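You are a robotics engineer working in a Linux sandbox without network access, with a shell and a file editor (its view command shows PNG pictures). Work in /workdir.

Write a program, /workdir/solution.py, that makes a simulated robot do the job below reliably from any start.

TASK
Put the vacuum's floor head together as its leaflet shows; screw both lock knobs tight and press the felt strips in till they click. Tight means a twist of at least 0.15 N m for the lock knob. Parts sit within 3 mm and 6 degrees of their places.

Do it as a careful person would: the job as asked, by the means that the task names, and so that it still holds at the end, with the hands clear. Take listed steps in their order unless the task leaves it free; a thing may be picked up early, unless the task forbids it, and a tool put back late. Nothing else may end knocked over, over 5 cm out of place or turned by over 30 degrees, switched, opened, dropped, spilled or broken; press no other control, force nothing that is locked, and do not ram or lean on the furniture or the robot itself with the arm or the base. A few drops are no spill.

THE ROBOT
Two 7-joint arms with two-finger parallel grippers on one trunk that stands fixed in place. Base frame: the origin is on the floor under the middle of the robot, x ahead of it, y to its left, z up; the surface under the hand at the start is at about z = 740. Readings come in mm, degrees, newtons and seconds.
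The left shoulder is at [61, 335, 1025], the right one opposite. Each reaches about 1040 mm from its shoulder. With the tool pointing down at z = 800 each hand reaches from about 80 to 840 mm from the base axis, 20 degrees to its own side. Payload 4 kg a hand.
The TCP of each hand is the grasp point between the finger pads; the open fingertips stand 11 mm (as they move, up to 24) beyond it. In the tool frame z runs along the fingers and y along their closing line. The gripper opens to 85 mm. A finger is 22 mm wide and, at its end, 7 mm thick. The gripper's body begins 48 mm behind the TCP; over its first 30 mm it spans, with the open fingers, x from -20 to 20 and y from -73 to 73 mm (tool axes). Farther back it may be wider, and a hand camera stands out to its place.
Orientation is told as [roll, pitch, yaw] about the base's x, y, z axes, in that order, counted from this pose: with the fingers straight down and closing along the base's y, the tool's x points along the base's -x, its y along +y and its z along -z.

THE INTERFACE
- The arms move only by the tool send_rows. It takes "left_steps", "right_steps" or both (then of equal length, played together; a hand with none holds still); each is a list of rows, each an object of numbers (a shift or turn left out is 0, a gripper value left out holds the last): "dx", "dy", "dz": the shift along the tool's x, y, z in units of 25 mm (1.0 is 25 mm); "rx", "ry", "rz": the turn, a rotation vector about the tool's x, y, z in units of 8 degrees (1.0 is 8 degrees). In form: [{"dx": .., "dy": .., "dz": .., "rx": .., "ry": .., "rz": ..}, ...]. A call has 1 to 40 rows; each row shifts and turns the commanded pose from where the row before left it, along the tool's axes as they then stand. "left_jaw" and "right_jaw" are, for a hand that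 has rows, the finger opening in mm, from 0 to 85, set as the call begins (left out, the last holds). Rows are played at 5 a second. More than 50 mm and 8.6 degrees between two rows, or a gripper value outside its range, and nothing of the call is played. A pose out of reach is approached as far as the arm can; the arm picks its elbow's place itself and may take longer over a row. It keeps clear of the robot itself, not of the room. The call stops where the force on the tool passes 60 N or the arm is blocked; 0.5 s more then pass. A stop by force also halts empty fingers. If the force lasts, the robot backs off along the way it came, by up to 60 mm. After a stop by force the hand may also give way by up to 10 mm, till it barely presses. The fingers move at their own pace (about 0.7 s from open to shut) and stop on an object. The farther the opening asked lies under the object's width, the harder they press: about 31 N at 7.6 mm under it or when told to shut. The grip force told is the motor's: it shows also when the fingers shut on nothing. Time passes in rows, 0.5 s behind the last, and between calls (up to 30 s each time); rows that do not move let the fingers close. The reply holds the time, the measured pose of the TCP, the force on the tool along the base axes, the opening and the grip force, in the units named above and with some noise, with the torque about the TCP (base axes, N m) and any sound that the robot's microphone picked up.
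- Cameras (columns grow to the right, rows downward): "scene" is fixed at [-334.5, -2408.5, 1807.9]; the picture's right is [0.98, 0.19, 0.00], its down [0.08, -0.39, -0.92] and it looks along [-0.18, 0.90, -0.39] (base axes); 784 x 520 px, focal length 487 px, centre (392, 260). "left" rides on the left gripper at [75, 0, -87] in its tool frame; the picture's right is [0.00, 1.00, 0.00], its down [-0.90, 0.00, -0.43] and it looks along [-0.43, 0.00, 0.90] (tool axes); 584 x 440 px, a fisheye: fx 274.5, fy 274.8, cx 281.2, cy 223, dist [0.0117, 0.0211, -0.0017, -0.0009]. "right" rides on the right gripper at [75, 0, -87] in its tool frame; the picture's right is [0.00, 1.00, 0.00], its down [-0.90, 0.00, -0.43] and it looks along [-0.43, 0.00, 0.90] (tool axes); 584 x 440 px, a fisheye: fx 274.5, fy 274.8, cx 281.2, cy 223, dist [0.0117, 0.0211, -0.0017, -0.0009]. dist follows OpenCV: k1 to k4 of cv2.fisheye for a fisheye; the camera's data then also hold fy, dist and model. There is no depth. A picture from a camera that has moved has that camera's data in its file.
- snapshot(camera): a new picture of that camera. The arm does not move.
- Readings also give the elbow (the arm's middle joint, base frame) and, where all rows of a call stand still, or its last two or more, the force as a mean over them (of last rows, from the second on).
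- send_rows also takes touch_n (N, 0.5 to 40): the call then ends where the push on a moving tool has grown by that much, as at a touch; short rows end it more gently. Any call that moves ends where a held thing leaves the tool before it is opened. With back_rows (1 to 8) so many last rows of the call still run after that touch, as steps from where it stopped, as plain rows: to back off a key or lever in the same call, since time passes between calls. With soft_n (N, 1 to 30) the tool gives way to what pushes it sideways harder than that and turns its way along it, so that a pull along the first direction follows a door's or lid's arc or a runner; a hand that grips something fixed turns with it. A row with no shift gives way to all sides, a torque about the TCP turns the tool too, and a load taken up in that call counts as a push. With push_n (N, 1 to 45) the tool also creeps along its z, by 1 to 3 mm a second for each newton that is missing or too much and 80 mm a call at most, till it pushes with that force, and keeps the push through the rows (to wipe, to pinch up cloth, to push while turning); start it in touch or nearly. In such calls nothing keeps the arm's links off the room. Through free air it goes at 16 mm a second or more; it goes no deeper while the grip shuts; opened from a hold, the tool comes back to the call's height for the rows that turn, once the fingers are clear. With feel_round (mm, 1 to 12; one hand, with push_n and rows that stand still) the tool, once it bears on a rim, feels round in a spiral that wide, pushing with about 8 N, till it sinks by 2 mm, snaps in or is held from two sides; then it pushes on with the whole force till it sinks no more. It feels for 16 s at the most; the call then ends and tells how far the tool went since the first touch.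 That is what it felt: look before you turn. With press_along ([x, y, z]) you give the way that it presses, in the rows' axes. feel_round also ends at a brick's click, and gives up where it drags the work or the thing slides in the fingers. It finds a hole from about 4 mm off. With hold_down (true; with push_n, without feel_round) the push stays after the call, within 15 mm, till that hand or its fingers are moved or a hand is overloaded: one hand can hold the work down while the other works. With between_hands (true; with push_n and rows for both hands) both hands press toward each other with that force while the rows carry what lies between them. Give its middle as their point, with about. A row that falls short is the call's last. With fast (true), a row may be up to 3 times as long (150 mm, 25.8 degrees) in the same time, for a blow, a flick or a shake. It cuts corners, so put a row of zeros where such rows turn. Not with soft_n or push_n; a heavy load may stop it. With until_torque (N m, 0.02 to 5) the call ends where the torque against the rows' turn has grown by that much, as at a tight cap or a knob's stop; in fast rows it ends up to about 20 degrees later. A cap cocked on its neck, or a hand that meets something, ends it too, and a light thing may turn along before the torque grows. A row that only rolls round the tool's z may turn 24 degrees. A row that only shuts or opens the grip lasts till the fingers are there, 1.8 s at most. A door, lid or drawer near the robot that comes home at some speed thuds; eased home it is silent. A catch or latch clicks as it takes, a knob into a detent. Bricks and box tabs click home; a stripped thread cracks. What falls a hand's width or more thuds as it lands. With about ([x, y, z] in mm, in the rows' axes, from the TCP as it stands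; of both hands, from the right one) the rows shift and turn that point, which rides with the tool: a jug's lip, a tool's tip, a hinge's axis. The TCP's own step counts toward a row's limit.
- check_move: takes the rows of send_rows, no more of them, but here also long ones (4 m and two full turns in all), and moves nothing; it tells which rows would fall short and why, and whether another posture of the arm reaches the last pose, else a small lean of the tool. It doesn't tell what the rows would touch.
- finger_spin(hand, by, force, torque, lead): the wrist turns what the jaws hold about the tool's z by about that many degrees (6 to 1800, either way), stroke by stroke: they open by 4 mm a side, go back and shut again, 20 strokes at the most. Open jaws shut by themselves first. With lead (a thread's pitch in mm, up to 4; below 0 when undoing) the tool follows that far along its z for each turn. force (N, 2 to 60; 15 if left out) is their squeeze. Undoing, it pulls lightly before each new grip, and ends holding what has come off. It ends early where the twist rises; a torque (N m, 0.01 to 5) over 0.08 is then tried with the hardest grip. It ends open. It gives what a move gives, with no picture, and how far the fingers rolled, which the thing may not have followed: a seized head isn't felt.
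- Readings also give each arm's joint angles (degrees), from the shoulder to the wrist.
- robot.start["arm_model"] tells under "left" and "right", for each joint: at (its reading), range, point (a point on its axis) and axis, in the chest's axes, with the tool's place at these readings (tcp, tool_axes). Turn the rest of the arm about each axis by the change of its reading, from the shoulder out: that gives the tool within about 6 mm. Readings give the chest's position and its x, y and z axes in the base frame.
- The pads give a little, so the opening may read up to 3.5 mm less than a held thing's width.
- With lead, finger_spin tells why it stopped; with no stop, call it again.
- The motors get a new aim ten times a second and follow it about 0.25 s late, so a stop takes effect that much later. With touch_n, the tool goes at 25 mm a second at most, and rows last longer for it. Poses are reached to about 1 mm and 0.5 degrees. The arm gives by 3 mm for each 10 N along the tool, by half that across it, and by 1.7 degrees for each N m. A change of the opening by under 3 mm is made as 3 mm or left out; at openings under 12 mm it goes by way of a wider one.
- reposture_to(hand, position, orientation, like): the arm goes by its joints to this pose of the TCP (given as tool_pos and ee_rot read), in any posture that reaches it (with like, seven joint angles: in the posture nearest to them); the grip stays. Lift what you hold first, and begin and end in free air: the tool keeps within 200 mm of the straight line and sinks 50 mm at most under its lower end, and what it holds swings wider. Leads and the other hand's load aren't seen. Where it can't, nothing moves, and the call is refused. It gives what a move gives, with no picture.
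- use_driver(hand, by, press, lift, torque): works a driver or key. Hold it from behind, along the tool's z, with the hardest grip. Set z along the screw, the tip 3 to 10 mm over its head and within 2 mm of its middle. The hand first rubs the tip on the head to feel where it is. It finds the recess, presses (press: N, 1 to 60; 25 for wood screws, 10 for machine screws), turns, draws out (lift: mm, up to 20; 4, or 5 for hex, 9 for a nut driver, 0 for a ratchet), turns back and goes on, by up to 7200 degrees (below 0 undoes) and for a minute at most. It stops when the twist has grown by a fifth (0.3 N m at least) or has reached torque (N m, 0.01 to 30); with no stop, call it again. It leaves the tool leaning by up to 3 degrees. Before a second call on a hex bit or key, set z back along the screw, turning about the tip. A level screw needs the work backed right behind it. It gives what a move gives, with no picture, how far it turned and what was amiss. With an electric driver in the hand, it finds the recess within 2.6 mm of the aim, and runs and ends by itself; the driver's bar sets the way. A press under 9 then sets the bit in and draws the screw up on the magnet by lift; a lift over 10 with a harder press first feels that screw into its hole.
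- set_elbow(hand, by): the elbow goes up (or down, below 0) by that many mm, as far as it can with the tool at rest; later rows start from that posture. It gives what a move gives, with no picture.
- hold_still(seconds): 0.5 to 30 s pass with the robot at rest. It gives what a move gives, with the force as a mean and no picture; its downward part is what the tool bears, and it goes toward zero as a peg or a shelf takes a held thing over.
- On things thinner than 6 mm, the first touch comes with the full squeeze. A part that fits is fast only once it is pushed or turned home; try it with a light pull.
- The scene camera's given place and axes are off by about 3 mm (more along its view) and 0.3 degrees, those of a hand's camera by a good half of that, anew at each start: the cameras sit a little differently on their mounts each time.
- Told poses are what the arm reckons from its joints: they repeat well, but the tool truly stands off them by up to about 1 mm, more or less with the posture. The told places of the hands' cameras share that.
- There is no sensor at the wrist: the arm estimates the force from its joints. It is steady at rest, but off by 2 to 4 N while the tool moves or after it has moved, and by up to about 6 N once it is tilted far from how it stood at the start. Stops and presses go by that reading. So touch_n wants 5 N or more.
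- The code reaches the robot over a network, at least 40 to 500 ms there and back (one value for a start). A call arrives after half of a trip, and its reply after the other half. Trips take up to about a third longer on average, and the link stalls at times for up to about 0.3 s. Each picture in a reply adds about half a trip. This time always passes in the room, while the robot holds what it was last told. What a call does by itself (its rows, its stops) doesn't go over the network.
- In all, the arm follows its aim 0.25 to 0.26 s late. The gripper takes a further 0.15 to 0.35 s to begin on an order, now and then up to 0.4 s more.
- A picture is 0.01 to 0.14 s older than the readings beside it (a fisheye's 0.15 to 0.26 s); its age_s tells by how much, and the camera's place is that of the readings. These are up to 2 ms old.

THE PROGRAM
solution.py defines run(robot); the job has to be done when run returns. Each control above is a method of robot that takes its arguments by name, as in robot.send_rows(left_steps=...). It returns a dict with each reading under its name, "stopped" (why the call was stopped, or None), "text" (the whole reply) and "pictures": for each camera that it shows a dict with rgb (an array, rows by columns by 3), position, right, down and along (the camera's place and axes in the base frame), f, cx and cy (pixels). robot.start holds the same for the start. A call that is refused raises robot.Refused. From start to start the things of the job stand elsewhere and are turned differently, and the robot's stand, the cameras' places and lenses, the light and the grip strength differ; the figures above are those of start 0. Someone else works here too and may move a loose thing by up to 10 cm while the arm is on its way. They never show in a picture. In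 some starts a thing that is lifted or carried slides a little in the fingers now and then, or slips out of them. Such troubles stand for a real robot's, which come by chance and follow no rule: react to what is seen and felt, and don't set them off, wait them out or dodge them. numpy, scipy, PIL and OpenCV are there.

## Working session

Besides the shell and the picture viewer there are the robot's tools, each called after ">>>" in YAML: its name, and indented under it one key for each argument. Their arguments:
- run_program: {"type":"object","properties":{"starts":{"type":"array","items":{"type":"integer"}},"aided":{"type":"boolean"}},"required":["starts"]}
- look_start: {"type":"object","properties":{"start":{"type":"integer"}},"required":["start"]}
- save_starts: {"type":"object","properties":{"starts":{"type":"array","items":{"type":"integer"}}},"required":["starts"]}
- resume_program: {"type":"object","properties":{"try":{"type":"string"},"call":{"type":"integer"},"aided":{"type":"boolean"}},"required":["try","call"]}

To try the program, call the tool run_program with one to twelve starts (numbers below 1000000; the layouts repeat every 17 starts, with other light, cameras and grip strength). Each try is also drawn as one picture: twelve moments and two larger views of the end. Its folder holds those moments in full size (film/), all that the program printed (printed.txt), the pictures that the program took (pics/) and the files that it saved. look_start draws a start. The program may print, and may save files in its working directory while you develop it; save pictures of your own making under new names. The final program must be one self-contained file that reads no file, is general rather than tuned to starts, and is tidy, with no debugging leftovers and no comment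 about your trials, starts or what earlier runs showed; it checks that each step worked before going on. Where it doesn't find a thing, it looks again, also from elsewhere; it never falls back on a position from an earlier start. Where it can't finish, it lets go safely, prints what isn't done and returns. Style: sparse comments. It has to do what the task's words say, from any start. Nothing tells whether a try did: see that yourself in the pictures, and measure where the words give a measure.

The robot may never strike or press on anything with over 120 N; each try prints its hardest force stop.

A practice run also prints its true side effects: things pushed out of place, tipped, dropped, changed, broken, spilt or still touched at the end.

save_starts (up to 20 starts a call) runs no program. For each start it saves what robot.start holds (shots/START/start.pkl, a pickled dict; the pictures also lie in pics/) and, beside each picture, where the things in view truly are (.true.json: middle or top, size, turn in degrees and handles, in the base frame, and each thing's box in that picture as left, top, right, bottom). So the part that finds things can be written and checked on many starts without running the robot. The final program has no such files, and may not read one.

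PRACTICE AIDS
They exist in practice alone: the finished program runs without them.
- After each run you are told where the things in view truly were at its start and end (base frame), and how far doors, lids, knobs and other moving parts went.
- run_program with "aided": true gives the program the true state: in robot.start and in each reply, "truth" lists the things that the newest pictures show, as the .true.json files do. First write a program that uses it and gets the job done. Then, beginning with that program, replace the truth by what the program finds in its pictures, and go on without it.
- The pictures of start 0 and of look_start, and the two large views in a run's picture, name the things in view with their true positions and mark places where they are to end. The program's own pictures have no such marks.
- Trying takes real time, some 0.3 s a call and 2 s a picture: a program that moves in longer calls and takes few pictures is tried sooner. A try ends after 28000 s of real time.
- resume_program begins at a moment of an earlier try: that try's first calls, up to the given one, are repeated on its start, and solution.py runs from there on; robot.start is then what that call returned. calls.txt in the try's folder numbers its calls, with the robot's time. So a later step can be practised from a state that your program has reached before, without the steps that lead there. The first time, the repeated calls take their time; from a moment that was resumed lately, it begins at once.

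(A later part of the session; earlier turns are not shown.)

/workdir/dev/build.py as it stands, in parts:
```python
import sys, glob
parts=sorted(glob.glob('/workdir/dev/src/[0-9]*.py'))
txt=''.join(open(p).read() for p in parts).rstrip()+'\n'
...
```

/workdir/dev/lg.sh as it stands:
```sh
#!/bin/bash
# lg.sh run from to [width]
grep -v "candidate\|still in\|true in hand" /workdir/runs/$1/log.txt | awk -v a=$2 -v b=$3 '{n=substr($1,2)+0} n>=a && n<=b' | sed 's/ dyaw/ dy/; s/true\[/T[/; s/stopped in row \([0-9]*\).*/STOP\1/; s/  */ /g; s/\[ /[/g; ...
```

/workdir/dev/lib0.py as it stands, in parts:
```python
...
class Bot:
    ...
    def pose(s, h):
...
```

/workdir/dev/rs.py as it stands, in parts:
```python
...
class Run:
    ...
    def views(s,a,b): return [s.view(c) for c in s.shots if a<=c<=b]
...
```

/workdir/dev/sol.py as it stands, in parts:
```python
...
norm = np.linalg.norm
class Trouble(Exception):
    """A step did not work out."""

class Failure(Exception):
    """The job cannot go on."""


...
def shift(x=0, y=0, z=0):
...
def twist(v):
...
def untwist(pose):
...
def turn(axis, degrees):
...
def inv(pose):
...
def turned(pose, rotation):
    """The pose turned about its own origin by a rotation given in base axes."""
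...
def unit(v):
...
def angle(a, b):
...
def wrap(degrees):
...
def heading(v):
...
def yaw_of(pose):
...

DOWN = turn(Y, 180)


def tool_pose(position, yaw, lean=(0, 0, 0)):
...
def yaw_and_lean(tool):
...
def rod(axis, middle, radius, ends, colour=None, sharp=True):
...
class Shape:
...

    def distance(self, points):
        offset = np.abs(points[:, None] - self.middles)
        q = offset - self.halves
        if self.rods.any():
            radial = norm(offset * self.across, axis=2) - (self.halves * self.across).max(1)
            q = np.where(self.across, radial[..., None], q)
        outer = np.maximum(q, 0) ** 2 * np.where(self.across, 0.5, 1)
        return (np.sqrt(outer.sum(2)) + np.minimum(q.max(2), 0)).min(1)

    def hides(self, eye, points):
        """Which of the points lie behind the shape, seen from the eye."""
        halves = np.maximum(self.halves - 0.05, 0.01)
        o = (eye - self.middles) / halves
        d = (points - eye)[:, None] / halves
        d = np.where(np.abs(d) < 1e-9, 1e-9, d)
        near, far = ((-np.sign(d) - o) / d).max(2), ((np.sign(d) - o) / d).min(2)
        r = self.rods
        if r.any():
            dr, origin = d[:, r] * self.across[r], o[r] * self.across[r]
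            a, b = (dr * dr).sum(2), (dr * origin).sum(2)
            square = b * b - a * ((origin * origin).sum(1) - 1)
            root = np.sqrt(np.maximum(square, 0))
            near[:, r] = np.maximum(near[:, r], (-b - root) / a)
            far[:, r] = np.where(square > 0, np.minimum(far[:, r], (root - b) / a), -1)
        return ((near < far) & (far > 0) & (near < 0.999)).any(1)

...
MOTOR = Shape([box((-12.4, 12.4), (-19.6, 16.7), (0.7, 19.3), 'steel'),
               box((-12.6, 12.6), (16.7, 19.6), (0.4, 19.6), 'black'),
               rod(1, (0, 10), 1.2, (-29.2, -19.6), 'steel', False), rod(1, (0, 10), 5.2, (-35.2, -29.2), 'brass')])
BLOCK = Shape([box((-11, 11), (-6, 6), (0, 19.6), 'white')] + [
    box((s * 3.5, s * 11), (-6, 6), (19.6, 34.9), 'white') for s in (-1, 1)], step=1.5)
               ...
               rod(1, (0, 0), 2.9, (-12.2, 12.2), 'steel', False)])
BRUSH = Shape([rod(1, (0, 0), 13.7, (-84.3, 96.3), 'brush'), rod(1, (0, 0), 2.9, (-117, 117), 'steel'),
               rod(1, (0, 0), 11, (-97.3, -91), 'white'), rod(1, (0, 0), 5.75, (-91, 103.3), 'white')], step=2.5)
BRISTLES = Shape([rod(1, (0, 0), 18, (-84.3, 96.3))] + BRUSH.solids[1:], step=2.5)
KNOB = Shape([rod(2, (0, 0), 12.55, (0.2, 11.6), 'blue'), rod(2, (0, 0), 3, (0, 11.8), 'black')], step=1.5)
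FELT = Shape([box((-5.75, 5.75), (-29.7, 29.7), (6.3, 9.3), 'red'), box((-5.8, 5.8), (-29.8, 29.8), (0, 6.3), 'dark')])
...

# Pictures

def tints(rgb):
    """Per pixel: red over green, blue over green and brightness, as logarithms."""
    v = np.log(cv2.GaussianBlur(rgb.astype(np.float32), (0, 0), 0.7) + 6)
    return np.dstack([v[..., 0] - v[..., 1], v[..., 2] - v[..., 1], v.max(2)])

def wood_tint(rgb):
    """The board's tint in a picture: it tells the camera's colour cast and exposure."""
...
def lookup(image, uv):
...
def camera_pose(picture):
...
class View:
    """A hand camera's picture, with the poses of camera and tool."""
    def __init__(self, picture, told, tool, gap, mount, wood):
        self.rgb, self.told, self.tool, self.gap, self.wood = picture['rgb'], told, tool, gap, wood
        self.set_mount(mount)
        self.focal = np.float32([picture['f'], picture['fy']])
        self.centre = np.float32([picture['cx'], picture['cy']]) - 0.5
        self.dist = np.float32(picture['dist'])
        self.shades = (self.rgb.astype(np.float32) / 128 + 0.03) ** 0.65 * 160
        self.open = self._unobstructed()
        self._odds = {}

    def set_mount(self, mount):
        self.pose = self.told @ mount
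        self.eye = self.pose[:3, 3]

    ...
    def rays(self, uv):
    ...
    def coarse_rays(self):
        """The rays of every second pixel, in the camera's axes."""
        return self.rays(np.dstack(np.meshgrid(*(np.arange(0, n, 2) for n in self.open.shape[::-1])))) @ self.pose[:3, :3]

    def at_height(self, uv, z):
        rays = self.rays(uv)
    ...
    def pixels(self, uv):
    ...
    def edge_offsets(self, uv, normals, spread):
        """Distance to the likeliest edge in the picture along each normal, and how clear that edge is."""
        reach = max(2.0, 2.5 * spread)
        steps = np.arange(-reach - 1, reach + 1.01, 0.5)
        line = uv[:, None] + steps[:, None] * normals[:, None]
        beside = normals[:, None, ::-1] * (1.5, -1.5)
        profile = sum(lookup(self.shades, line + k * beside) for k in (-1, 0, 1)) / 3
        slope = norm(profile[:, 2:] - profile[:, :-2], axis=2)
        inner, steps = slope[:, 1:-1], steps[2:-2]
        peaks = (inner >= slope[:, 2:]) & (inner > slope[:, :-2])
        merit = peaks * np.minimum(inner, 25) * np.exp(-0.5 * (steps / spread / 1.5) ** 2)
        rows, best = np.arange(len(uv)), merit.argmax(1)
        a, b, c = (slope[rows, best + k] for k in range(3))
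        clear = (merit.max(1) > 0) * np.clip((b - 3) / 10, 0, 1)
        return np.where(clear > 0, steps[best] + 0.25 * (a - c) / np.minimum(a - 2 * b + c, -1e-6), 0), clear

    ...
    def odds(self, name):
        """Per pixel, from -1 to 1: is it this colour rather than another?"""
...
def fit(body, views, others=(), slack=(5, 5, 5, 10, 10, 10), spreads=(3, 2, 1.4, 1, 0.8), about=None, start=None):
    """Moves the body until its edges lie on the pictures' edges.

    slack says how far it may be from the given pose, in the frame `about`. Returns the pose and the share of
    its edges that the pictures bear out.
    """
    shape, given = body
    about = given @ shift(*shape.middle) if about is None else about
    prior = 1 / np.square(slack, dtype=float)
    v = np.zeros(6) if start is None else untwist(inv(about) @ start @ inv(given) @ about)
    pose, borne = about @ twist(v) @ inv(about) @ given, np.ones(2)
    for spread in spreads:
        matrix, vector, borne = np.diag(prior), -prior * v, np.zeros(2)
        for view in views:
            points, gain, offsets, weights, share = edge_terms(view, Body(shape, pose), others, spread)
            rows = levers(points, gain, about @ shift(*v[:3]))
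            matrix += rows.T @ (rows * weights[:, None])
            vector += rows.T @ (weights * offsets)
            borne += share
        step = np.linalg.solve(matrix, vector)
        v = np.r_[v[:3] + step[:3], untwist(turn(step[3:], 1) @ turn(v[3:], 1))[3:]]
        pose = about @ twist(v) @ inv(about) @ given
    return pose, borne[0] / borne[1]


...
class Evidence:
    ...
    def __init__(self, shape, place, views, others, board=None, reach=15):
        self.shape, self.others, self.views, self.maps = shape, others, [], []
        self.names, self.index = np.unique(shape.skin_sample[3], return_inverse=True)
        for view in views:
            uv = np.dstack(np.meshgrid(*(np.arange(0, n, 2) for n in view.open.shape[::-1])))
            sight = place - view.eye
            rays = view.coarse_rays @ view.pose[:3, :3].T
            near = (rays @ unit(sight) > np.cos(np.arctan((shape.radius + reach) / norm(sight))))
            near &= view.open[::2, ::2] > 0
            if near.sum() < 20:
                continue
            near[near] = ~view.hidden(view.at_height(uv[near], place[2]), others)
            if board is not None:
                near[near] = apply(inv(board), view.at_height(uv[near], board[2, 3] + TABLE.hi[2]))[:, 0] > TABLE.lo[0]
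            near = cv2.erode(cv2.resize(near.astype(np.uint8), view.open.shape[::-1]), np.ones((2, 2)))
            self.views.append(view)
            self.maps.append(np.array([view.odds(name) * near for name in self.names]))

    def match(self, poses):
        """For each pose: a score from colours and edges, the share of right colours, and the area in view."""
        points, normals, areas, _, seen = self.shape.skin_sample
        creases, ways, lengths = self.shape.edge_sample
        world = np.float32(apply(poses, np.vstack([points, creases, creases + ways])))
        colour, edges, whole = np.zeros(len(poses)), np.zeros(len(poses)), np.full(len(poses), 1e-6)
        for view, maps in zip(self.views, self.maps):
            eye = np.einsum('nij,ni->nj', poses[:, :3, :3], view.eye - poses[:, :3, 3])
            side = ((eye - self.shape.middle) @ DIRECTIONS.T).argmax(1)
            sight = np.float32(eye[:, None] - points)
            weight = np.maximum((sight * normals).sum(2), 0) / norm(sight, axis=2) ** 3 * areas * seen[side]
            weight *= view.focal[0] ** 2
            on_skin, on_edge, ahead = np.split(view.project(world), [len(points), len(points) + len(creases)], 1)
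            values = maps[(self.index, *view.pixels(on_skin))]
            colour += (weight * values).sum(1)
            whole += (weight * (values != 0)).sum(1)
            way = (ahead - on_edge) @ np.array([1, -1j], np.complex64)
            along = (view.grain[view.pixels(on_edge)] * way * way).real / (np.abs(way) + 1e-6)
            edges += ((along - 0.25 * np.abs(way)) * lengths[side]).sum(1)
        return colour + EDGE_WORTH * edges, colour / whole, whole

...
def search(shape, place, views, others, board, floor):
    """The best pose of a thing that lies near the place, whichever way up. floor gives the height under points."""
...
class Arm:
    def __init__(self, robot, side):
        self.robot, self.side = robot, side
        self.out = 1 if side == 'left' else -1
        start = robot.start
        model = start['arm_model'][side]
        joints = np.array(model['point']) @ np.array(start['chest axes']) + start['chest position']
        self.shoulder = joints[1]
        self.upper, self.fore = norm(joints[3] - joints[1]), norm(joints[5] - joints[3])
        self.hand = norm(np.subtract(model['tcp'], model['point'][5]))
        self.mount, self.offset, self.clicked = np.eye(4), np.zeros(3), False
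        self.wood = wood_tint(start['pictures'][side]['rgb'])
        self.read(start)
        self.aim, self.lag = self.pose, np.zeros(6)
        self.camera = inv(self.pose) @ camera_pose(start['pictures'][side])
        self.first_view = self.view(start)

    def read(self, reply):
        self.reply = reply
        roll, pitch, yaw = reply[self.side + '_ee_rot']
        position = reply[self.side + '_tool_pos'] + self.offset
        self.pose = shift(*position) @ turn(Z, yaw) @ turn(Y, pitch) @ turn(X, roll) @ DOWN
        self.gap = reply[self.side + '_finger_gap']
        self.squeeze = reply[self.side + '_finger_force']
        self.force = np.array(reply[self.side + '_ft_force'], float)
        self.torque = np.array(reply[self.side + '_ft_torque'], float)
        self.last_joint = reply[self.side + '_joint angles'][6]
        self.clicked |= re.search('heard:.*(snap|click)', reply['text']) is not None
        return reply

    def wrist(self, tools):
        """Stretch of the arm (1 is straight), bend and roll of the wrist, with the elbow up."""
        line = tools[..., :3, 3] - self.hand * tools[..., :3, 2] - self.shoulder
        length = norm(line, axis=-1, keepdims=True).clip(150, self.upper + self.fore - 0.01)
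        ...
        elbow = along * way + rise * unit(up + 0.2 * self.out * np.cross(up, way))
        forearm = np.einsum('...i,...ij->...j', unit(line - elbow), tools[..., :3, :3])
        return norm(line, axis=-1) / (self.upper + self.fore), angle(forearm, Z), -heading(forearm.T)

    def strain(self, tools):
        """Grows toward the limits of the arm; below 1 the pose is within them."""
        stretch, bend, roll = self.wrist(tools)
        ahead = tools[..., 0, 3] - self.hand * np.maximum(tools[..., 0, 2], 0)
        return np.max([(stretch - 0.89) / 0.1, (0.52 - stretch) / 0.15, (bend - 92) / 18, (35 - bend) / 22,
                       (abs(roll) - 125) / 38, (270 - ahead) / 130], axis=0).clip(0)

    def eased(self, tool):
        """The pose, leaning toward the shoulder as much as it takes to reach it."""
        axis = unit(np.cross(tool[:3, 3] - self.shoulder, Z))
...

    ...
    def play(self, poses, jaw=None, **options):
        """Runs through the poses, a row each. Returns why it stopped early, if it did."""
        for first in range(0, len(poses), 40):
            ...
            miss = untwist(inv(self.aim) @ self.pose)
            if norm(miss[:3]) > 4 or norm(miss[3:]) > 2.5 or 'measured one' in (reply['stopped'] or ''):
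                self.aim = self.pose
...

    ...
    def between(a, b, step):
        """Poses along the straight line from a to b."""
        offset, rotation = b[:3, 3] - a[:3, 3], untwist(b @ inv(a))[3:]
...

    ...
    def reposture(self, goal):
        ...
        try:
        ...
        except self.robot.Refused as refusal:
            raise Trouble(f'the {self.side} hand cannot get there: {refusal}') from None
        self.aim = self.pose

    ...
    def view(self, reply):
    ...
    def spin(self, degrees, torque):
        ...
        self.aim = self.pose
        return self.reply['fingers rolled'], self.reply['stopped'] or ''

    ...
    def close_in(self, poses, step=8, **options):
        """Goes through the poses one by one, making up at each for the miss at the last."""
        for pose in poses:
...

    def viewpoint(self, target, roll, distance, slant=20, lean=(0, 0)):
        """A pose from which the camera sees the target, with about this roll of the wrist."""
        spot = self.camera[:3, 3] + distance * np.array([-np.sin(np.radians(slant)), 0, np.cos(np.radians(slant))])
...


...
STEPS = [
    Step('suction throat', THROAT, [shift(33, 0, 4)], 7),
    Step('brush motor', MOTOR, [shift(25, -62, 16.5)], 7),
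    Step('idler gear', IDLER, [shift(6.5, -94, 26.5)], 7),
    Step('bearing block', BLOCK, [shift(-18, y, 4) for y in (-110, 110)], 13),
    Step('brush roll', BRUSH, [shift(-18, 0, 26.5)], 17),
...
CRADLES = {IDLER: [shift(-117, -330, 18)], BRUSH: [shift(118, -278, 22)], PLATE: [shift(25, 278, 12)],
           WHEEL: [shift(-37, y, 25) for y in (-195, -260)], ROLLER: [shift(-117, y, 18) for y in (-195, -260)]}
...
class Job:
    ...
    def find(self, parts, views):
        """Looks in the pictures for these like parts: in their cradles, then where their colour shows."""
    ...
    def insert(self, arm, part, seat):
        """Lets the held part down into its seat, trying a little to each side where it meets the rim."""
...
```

View /tmp/a.png

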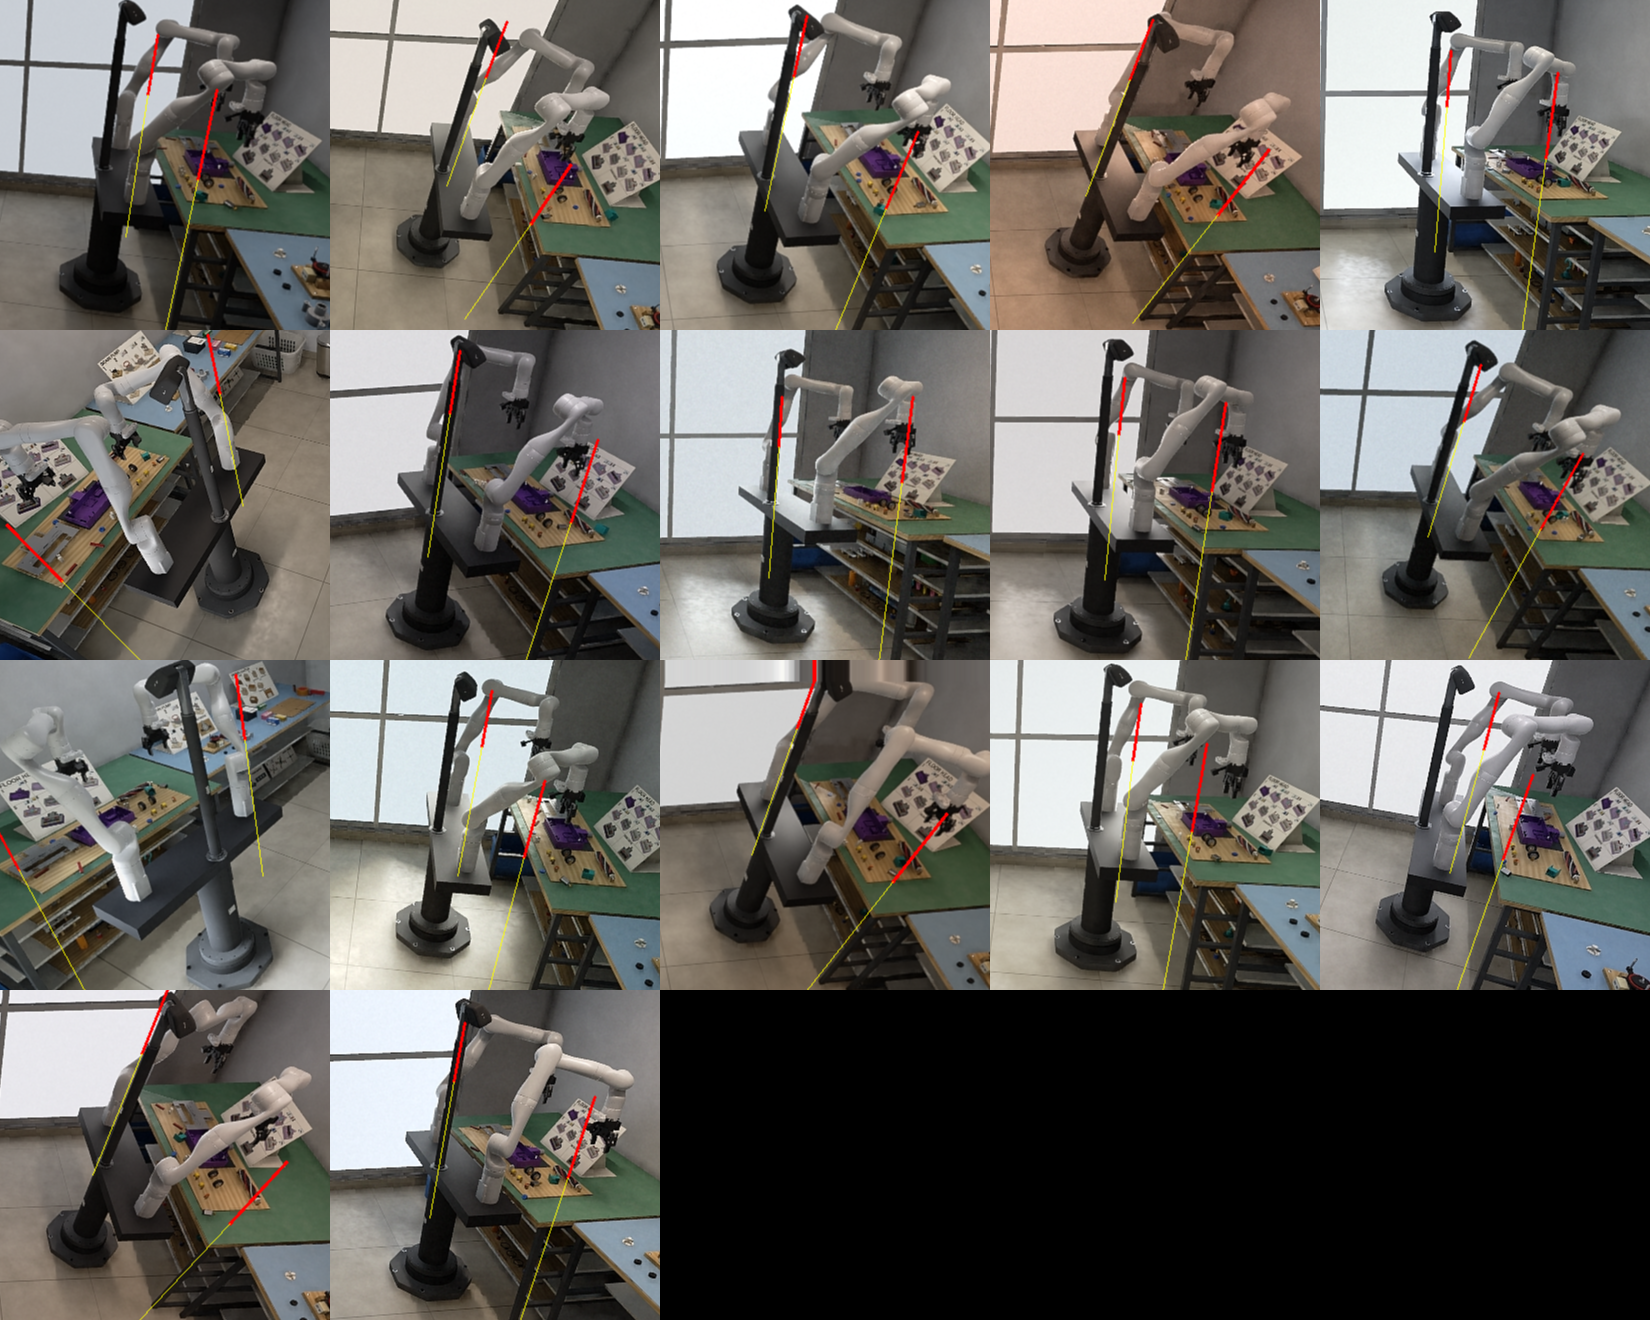

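```bash
cd /workdir/dev; cp -r src src_v1; cp sol.py sol_v1.py; python3 - <<'E'
import re
def sub(path, old, new, count=1):
    s=open(path).read(); assert old in s, (path, old); open(path,'w').write(s.replace(old,new,count))
g='src/10_geometry.py'
sub(g,'''class Failure(Exception):''','''class OutOfReach(Trouble):
    """An arm cannot take up a pose."""


class Failure(Exception):''')
sub(g,'''DOWN = turn(Y, 180)
''','''def in_chunks(function, items, size):
    return np.concatenate([function(items[k:k + size]) for k in range(0, len(items), size)], axis=-1)


DOWN = turn(Y, 180)
''')
s='src/20_shapes.py'
sub(s,'''    def distance(self, points):
''','''    def distance(self, points):
        if len(points) > 1000:
            return in_chunks(self.distance, points, 1000)
''')
sub(s,'''        halves = np.maximum(self.halves - 0.05, 0.01)
''','''        if len(points) > 1000:
            return in_chunks(lambda some: self.hides(eye, some), points, 1000)
        halves = np.maximum(self.halves - 0.05, 0.01)
''')
sub(s,'''BRUSH = Shape([rod(1, (0, 0), 13.7, (-84.3, 96.3), 'brush'), rod(1, (0, 0), 2.9, (-117, 117), 'steel'),
               rod(1, (0, 0), 11, (-97.3, -91), 'white'), rod(1, (0, 0), 5.75, (-91, 103.3), 'white')], step=2.5)
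BRISTLES = Shape([rod(1, (0, 0), 18, (-84.3, 96.3))] + BRUSH.solids[1:], step=2.5)
''','''BRUSH = Shape([rod(1, (0, 0), 13.7, (-70, 82), 'brush', False), rod(1, (0, 0), 13.7, (-84.3, -70), 'brush'),
               rod(1, (0, 0), 13.7, (82, 96.3), 'brush'), rod(1, (0, 0), 2.9, (-117, 117), 'steel'),
               rod(1, (0, 0), 11, (-97.3, -91), 'white'), rod(1, (0, 0), 5.75, (-91, 103.3), 'white')], step=2.5)
BRISTLES = Shape([rod(1, (0, 0), 17.5, (-84.3, 96.3))] + BRUSH.solids[3:], step=2.5)
''')
v='src/30_view.py'
sub(v,'''        self.shades = (self.rgb.astype(np.float32) / 128 + 0.03) ** 0.65 * 160
''','')
sub(v,'''    def set_mount(self, mount):''','''    @property
    def shades(self):
        return cv2.LUT(self.rgb, SHADES)

    def set_mount(self, mount):''')
sub(v,'''# Pictures

''','''# Pictures

SHADES = np.float32((np.arange(256) / 128 + 0.03) ** 0.65 * 160)


''')
sub(v,'''        profile = sum(lookup(self.shades, line + k * beside) for k in (-1, 0, 1)) / 3
''','''        profile = sum(np.split(lookup(self.shades, np.vstack([line - beside, line, line + beside])), 3)) / 3
''')
sub(v,'''        """The rays of every second pixel, in the camera's axes."""
        return self.rays(np.dstack(np.meshgrid(*(np.arange(0, n, 2) for n in self.open.shape[::-1])))) @ self.pose[:3, :3]
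''','''        """The rays of every second pixel, in the camera's axes."""
        uv = np.dstack(np.meshgrid(*(np.arange(0, n, 2) for n in self.open.shape[::-1])))
        return np.float32(self.rays(uv) @ self.pose[:3, :3])
''')
f='src/40_find.py'
sub(f,'''        points, normals, areas, _, seen = self.shape.skin_sample
''','''        if len(poses) > 200:
            return in_chunks(self.match, poses, 200)
        points, normals, areas, _, seen = self.shape.skin_sample
''')
sub(f,'''np.array([view.odds(name) * near for name in self.names]))''','''np.array([view.odds(name) * near for name in self.names], np.float16))''')
sub(f,'''            values = maps[(self.index, *view.pixels(on_skin))]
''','''            values = np.float32(maps[(self.index, *view.pixels(on_skin))])
''')
E
python3 build.py; cat > /tmp/m.py <<'E'
import sys,resource; sys.path.insert(0,'/workdir/dev')
rss=lambda:resource.getrusage(0).ru_maxrss//1024
import numpy,cv2,scipy.spatial; print(rss())
from rs import *
print(rss()); r=Run('014_start60'); vs=r.views(0,80); print(len(vs),rss())
job=r.job(max(c for c in r.shots if c<80)); t=time.time()
for step in sorted(STEPS, key=lambda step: (step.shape not in CRADLES, step.shape in (MOTOR, BLOCK))):
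    job.find([part for part in job.parts if part.step is step], vs)
print(rss(),time.time()-t,sum(p.pose is None for p in job.parts))
E
python3 /tmp/m.py
```

```text
77
96
24 117
318 43.67388296127319 0
```

```bash
cd /workdir/dev; cat > src/50_arm.py <<'E'
# The arms

STILL = {'dx': 0.0}
KNOB_PITCH = 1.0
MOST_LAG = np.array([2, 2, 1.5, 0.7, 0.7, 0.7])
ELBOW_UP = [-50, 10, 0, 105, 0, 65, 0]


def near(a, b, mm=4, degrees=2.5):
    miss = untwist(inv(a) @ b)
    return norm(miss[:3]) < mm and norm(miss[3:]) < degrees


def between(a, b, step):
    """Poses along the straight line from a to b."""
    offset, rotation = b[:3, 3] - a[:3, 3], untwist(b @ inv(a))[3:]
    n = int(np.ceil(max(norm(offset) / step, norm(rotation) / 8, 1e-3)))
    return [shift(*offset * k / n) @ turned(a, turn(rotation, k / n)) for k in range(1, n + 1)]


class Arm:
    def __init__(self, robot, side):
        self.robot, self.side = robot, side
        self.out = 1 if side == 'left' else -1
        self.home = tool_pose((280, self.out * 600, 1030), self.out * 230)
        start = robot.start
        model = start['arm_model'][side]
        joints = np.array(model['point']) @ np.array(start['chest axes']) + start['chest position']
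        self.shoulder = joints[1]
        self.upper, self.fore = norm(joints[3] - joints[1]), norm(joints[5] - joints[3])
        self.hand = norm(np.subtract(model['tcp'], model['point'][5]))
        self.mount, self.offset, self.clicked = np.eye(4), np.zeros(3), False
        self.wood = wood_tint(start['pictures'][side]['rgb'])
        self.read(start)
        self.aim, self.lag = self.pose, np.zeros(6)
        self.camera = inv(self.pose) @ camera_pose(start['pictures'][side])
        self.first_view = self.view(start)

    def read(self, reply):
        roll, pitch, yaw = reply[self.side + '_ee_rot']
        position = reply[self.side + '_tool_pos'] + self.offset
        self.pose = shift(*position) @ turn(Z, yaw) @ turn(Y, pitch) @ turn(X, roll) @ DOWN
        self.gap = reply[self.side + '_finger_gap']
        self.squeeze = reply[self.side + '_finger_force']
        self.joints = np.array(reply[self.side + '_joint angles'], float)
        self.clicked |= re.search('heard:.*(snap|click)', reply['text']) is not None
        return reply

    def wrist(self, tools):
        """Stretch of the arm (1 is straight), bend and roll of the wrist, with the elbow up."""
        line = tools[..., :3, 3] - self.hand * tools[..., :3, 2] - self.shoulder
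        length = norm(line, axis=-1, keepdims=True).clip(150, self.upper + self.fore - 0.01)
        way = unit(line)
        up = unit(Z - way * way[..., 2:])
        along = (self.upper ** 2 - self.fore ** 2 + length ** 2) / (2 * length)
        rise = np.sqrt(np.maximum(self.upper ** 2 - along ** 2, 0))
        elbow = along * way + rise * unit(up + 0.2 * self.out * np.cross(up, way))
        forearm = np.einsum('...i,...ij->...j', unit(line - elbow), tools[..., :3, :3])
        return norm(line, axis=-1) / (self.upper + self.fore), angle(forearm, Z), -heading(forearm.T)

    def strain(self, tools):
        """Grows toward the limits of the arm; below 1 the pose is within them."""
        stretch, bend, roll = self.wrist(tools)
        ahead = tools[..., 0, 3] - self.hand * np.maximum(tools[..., 0, 2], 0)
        across = -self.out * (tools[..., 1, 3] - self.hand * np.minimum(-self.out * tools[..., 1, 2], 0) * -self.out)
        return np.max([(stretch - 0.89) / 0.1, (0.52 - stretch) / 0.15, (bend - 92) / 18, (35 - bend) / 22,
                       (abs(roll) - 125) / 38, (270 - ahead) / 130, (across - 120) / 280], axis=0).clip(0)

    def eased(self, tool):
        """The pose, leaning toward the shoulder as much as it takes to reach it."""
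        axis = unit(np.cross(tool[:3, 3] - self.shoulder, Z))
        for lean in range(0, 40, 3):
            leaning = turned(tool, turn(axis, lean))
            if self.wrist(leaning)[0] < 0.985:
                break
        return leaning

    def rows(self, poses):
        steps = [untwist(inv(a) @ b) / (25, 25, 25, 8, 8, 8) for a, b in zip([self.aim] + poses, poses)]
        return [dict(zip(('dx', 'dy', 'dz', 'rx', 'ry', 'rz'), map(float, step))) for step in steps]

    def send(self, rows, jaw=None, **options):
        if jaw is not None:
            options[self.side + '_jaw'] = float(np.clip(jaw, 0, 85))
        try:
            return self.read(self.robot.send_rows(**{self.side + '_steps': rows}, **options))
        except self.robot.Refused as refusal:
            raise Trouble(f'a move was refused: {refusal}') from None

    def play(self, poses, jaw=None, **options):
        """Runs through the poses, a row each. Returns why it stopped early, if it did."""
        for first in range(0, len(poses), 40):
            start, some = self.aim, poses[first:first + 40]
            stopped = self.send(self.rows(some), jaw, **options)['stopped']
            self.aim = some[-1]
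            if stopped:
                way = unit(self.aim[:3, 3] - start[:3, 3])
                self.aim = shift(*way * (way @ (self.pose - self.aim)[:3, 3])) @ self.aim
            if not near(self.aim, self.pose) or 'measured one' in (stopped or ''):
                self.aim, stopped = self.pose, stopped or 'it fell short'
            if stopped:
                return stopped
        return None

    def move(self, goal, step=20, jaw=None, **options):
        return self.play(between(self.aim, goal, step), jaw, **options)

    def route(self, a, b, step, wound):
        """Poses from a to b, rolling the way round that the last joint allows; wound is about its angle at a."""
        (yaw_a, lean_a), (yaw_b, lean_b) = yaw_and_lean(a), yaw_and_lean(b)
        roll = self.wrist(a)[2]
        roll += 360 * round((wound - roll) / 360)

        def poses(by):
            n = int(np.ceil(max(norm(b[:3, 3] - a[:3, 3]) / step, np.hypot(by, norm(lean_b - lean_a)) / 7.5, 1)))
            return [tool_pose(a[:3, 3] + (b - a)[:3, 3] * t, yaw_a + by * t, lean_a + (lean_b - lean_a) * t)
                    for t in np.arange(1, n + 1) / n]

        def final_roll(path):
            return abs(np.unwrap([roll] + [self.wrist(p)[2] for p in path], period=360)[-1])

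        return min((poses(wrap(yaw_b - yaw_a) + k) for k in (0, -360, 360)), key=final_roll)

    def legs(self, stops, step=35):
        """The way through (pose, height) stops: each time up to that height, across and down. Height 0: straight."""
        legs, here, wound = [], self.aim, self.out * self.joints[6]
        for goal, height in stops:
            if height and not near(here, shift(z=(here - goal)[2, 3]) @ goal, 3, 3):
                over = [self.eased(shift(z=max(0, height - p[2, 3])) @ p) for p in (here, goal)]
                legs += [between(here, over[0], 25), self.route(*over, step, wound)]
                here, wound = over[1], self.wrist(goal)[2]
            legs.append(between(here, goal, 20))
            here = goal
        return legs

    def in_reach(self, stops):
        legs = self.legs(stops)
        every = 1 + sum(map(len, legs)) // (40 - len(legs))
        rows = self.rows([pose for leg in legs for pose in leg[(len(leg) - 1) % every::every]])
        try:
            return 'fall short' not in self.robot.check_move(**{self.side + '_steps': rows})['text']
        except self.robot.Refused:
            return True

    def can_follow(self, stops):
        """Can the arm go through the stops? Where its posture may be to blame, it takes up its usual one first."""
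        if self.in_reach(stops):
            return True
        if near(self.aim, self.home):
            return False
        self.park()
        return self.in_reach(stops)

    def follow(self, goal, height, jaw=None, step=35):
        stopped = self.play(sum(self.legs([(goal, height)], step), []) + [goal], jaw)
        self.lag = np.zeros(6)
        return stopped

    def travel(self, goal, height, jaw=None, step=35):
        if not self.can_follow([(goal, height)]):
            raise OutOfReach(f'the {self.side} hand cannot get there')
        stopped = self.follow(goal, height, jaw, step)
        if stopped == 'it fell short' and near(self.aim, goal, 15, 10):
            stopped = self.move(goal)
        if stopped:
            raise Trouble(f'the {self.side} hand did not get there: {stopped}')

    def park(self):
        """Takes the hand up and out to its side, and the arm into its usual posture."""
        for _ in range(3):
            if not near(self.aim, self.home):
                self.follow(self.home, 930)
        if near(self.aim, self.home) and self.joints[5] > 0 and abs(self.joints[2]) < 70:
            return
        if self.pose[2, 3] < 930:
            raise Trouble(f'the {self.side} hand does not come clear')
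        try:
            self.read(self.robot.reposture_to(hand=self.side, position=(self.home[:3, 3] - self.offset).tolist(),
                                              orientation=[0, 0, float(yaw_of(self.home @ DOWN))], like=ELBOW_UP))
        except self.robot.Refused as refusal:
            raise Trouble(f'the {self.side} arm cannot change its posture: {refusal}') from None
        self.aim = self.pose

    def close_in(self, poses, step=8, **options):
        """Goes through the poses one by one, making up at each for the miss at the last."""
        for pose in poses:
            stopped = self.move(pose @ twist(self.lag), step, **options)
            if stopped:
                return stopped
            self.lag = np.clip(self.lag + 0.7 * untwist(inv(self.pose) @ pose), -MOST_LAG, MOST_LAG)
        return None

    def jaws(self, opening):
        self.send([STILL] * 5, opening)

    def holds(self, width, askew=False):
        return -3.5 < self.gap - width < (9 if askew else 2) and self.squeeze > 5

    def spin(self, degrees, torque):
        try:
            reply = self.read(self.robot.finger_spin(hand=self.side, by=degrees, torque=torque,
                                                     lead=KNOB_PITCH if degrees > 0 else -KNOB_PITCH))
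        except self.robot.Refused as refusal:
            raise Trouble(f'the wrist cannot turn here: {refusal}') from None
        self.aim = self.pose
        return reply['fingers rolled'], reply['stopped'] or ''

    def view(self, reply):
        picture = reply['pictures'][self.side]
        told = shift(*self.offset) @ camera_pose(picture)
        return View(picture, told, told @ inv(self.camera), self.gap, self.mount, self.wood)

    def look(self):
        self.read(self.robot.hold_still(seconds=1.0))
        return self.view(self.robot.snapshot(camera=self.side))

    def viewpoint(self, target, roll, distance, slant=20, lean=(0, 0)):
        """A pose from which the camera sees the target, with about this roll of the wrist."""
        spot = self.camera[:3, 3] + distance * np.array([-np.sin(np.radians(slant)), 0, np.cos(np.radians(slant))])
        outward = target - self.shoulder
        tool = tool_pose(target, heading(outward) + 180 - roll) @ turn(X, lean[0]) @ turn(Y, lean[1])
        axis = unit(np.cross(outward, Z))
        poses = [turned(tool, turn(axis, extra)) @ shift(*-spot) for extra in (0, 5, -5, 10, -10, 16, -16, 22, 28, 35)]
        return next((p for p in poses if self.strain(p) < 0.9), min(poses, key=self.strain))


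E
python3 - <<'E'
s=open('/workdir/dev/src/50_arm.py').read()
old=s[s.index("        ahead = tools[..., 0, 3]"):s.index("        return np.max([(stretch")]
new='''        ends = np.array([tools[..., :3, 3], tools[..., :3, 3] - self.hand * tools[..., :3, 2]])
        ahead, across = ends[..., 0].min(0), (-self.out * ends[..., 1]).max(0)
'''
open('/workdir/dev/src/50_arm.py','w').write(s.replace(old,new))
E
grep -n "near" src/[1-4]*.py src/6*.py | head -40
```

```text
src/20_shapes.py:76:        near, far = ((-np.sign(d) - o) / d).max(2), ((np.sign(d) - o) / d).min(2)
src/20_shapes.py:83:            near[:, r] = np.maximum(near[:, r], (-b - root) / a)
src/20_shapes.py:85:        return ((near < far) & (far > 0) & (near < 0.999)).any(1)
src/30_view.py:18:        near = v[norm(v[:, :2] - tint[:2], axis=1) < reach]
src/30_view.py:19:        if len(near) > 100:
src/30_view.py:20:            tint = np.median(near, axis=0)
src/30_view.py:117:            near = norm(np.cross(unit(local - eye), shape.middle - eye), axis=1) < shape.radius
src/30_view.py:118:            if near.any():
src/30_view.py:119:                out[near] |= shape.hides(eye, local[near])
src/30_view.py:152:        """Per pixel, the edges nearby as a complex number: their clearness, at twice their angle."""
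src/40_find.py:22:            near = (rays @ unit(sight) > np.cos(np.arctan((shape.radius + reach) / norm(sight))))
src/40_find.py:23:            near &= view.open[::2, ::2] > 0
src/40_find.py:24:            if near.sum() < 20:
src/40_find.py:26:            near[near] = ~view.hidden(view.at_height(uv[near], place[2]), others)
src/40_find.py:28:                near[near] = apply(inv(board), view.at_height(uv[near], board[2, 3] + TABLE.hi[2]))[:, 0] > TABLE.lo[0]
src/40_find.py:29:            near = cv2.erode(cv2.resize(near.astype(np.uint8), view.open.shape[::-1]), np.ones((2, 2)))
src/40_find.py:31:            self.maps.append(np.array([view.odds(name) * near for name in self.names], np.float16))
src/40_find.py:98:    """The best pose of a thing that lies near the place, whichever way up. floor gives the height under points."""
src/40_find.py:129:    """Fits a thing anew near a known pose; what is nearly level is taken to lie level."""
src/40_find.py:160:def nearest_twin(shape, pose, other):
src/40_find.py:172:        pose = nearest_twin(shape, pose, turn(Z, heading(pose[:3, 1]) - 90))
src/40_find.py:178:    a = nearest_twin(shape, a, b)
src/60_grips.py:55:    """How near the hand comes to any of the bodies, in mm, up to 10."""
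```

```bash
cd /workdir/dev; bash lg.sh 014_start57 88 122 200 | grep -v "shell \["; echo; bash lg.sh 014_start66 166 198 200| grep -v "shell \["; echo; bash lg.sh 014_start56 664 720 200| grep -v "shell \["; echo;  bash lg.sh 014_start59 84 125 200| grep -v "shell \["
```

```text
#90 before grip suction throat @[643.1 -334.7 745.5] y112.0 err[1.6 -0.44 -1.12] dy -0.0 tilt 20/20 T[647, -332, 763] 0.76 0.68 [0.21 0.39]
#96 at grip [0.57 -0.07 -0.08 -0.12 0.16 -0.1] None
#97 gripped 40.20 27.10 [-0.4 0.2 1.7] [0.66 0. 0.11 -0.12 0.16 -0.1]
#99 in hand suction throat @[646.2 -333.1 744.8] y112.1 err[2.04 0.14 -1.12] dy 0.1 tilt 10/19 T[647, -332, 763] [-0.14 -0.34 -0.09 -0.02 -0.12 -0.18] 0.32
#100 TROUBLE the suction throat slipped in the hand
#106 set down 3.74 STOP7
#114 review [0.01 0.12 -0.01 0. -0.01 -0.26] [0.07 0.06 0.11 0. -0.03 -0.28] 0.66 @[450.4 10.4 750.6] y0.2 err[1.43 0.47 -0.34] dy 0.2 T[490, 10, 778]
#114 ==== GO suction throat real 626
#120 refined suction throat @[468.3 -359.5 750.] y-0.5 err[2.27 -0.49 1.39] dy -0.5 T[466, -359, 766] (0.70 0.62 14080.32)
#120 plan suction throat True right 37.80 61.80 0.03 0.00 [10. 0. 40.12 -0. -0. -180.] [483.44 10.45 754.64]

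#168 before grip brush motor @[352. -360. 743.7] y76.0 err[-1.45 0.98 -1.27] dy 1.0 tilt 25/29 T[360, -367, 754] 0.61 0.61 [1. 0.75]
#174 at grip [-0.06 0.56 0.3 -0.08 0.01 0.15] None
#175 gripped 27.70 35.00 [0.2 -0.9 1.1] [0. 0.34 0.67 -0.08 0.11 0.12]
#177 in hand brush motor @[351.2 -362.7 743.5] y76.9 err[-1.8 -0.11 -0.92] dy -0.1 tilt 16/26 T[360, -367, 754] [0.2 0.09 -0.08 0.07 -0.26 0.05] 0.45
#178 TROUBLE the brush motor slipped in the hand
#188 review [0.42 0.07 -0.03 -0. -0.03 0.06] [0.25 -0.03 -0.15 0.02 -0.01 -0.01] 0.79 @[498.9 60.2 751.4] y-0.0 err[-0.1 0.19 0.43] dy -0.0 T[540, 60, 778]
#188 ==== GO brush motor real 741
#194 refined brush motor @[453.2 -309.9 748.4] y59.7 err[-0.1 0.19 -0.6] dy 0.7 T[460, -314, 759] (0.74 0.64 6860.34)
#194 plan brush motor True right 25.40 49.40 0.05 0.00 [0. 0. 32.28 -0. -0. -90.] [523.87 -1.79 767.92]
#197 before grip brush motor @[453.6 -310.2 748.4] y59.3 err[0.32 -0.21 -0.64] dy 0.3 T[460, -314, 759] 0.78 0.69 [0.59 0.34]

#666 refined felt strip @[409. 489.6 747.9] y-2.2 err[0.04 -0.39 -1.47] dy -0.2 T[409, 490, 754] (0.84 0.83 6196.24)
#666 plan felt strip True left 11.70 35.70 0.07 0.00 [0. 0. 29.25 -0. -0. -90.] [564.86 218.21 794.97]
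#669 before grip felt strip @[408.9 489.5 747.8] y-2.3 err[-0.14 -0.5 -1.57] dy -0.3 T[409, 490, 754] 0.92 0.92 [0.23 0.16]
#675 at grip [-0.02 0.1 -0.03 -0.02 0.04 -0.26] None
#676 gripped 2.90 0.10 [0.1 2.3 3.] [-0.01 0.2 -0.03 -0.02 0.04 -0.26]
#676 TROUBLE the felt strip was not gripped well
#684 review [-0.46 0.35 0.01 -0. 0.02 -0.01] [-0.33 -0.07 -0.03 0.01 0.01 0.03] 0.64 @[546.9 160.3 751.9] y-0.6 err[-0.06 0.92 0.94] dy 0.4 T[588, 159, 778]
#684 ==== GO felt strip real 2251
#690 refined felt strip @[410.5 489.4 747.7] y-3.9 err[-90.48 -18.65 -1.61] dy -6.9 T[501, 508, 754] (-0.99 0.01 -3687.20)
#693 searched felt strip @[343.4 520.5 779.] y-112.0 err[-153.28 10.76 24.95] dy 65.0 tilt 90/0 T[501, 508, 754] (0.00 0.07 -2205.21)
#693 TROUBLE the felt strip is no longer where it was
#701 review [-0.25 -0.06 0.03 -0.02 -0.01 0.01] [-0.01 -0.21 -0. 0.01 -0.01 -0.01] 0.65 @[546.9 160.1 751.9] y-0.6 err[-0.08 0.7 0.95] dy 0.4 T[588, 159, 778]
#701 ==== GO felt strip real 2288
#719 searched felt strip @[501.1 508.1 748.5] y2.6 err[0.1 0.14 -0.87] dy -0.4 T[501, 508, 754] (0.81 0.88 9275.33)

#86 refined suction throat @[493.9 -217.3 748.6] y122.9 err[-1.09 0.76 0.03] dy -0.1 T[495, -218, 766] (0.89 0.76 16702.09)
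#86 plan suction throat True right 37.80 61.80 0.16 0.00 [10. 0. 40.12 -0. -0. -180.] [481.55 60.38 754.73]
#89 before grip suction throat @[493.7 -217.3 748.6] y122.9 err[73.73 46.7 0.02] dy -0.1 T[420, -264, 766] -0.99 0.01 [0.19 0.01]
#89 TROUBLE the suction throat is no longer where it was
#97 review [-0.3 -0.11 0.01 -0.02 0. 0.13] [-0.22 -0.12 -0.14 -0.04 0.01 0.09] 0.77 @[448.3 60.3 750.6] y-0.0 err[-0.67 0.33 -0.41] dy -0.0 T[490, 60, 778]
#97 ==== GO suction throat real 563
#103 refined suction throat @[495.6 -216.4 748.6] y121.3 err[75.61 47.61 -0.] dy -1.7 T[420, -264, 766] (-0.99 0.00 -14612.88)
#106 searched suction throat @[493. -234.3 768.2] y-94.5 err[69.74 46.5 -1.19] dy -37.5 tilt 101/0 T[420, -264, 766] (-0.99 0.01 -17326.98)
#106 TROUBLE the suction throat is no longer where it was
#114 review [-0.01 0.03 -0.02 -0.03 -0. -0.02] [0.04 -0.05 -0.08 -0.01 0. 0.01] 0.74 @[448.4 60.3 750.5] y-0.0 err[-0.63 0.27 -0.5] dy -0.0 T[490, 60, 778]
#114 ==== GO suction throat real 595
```

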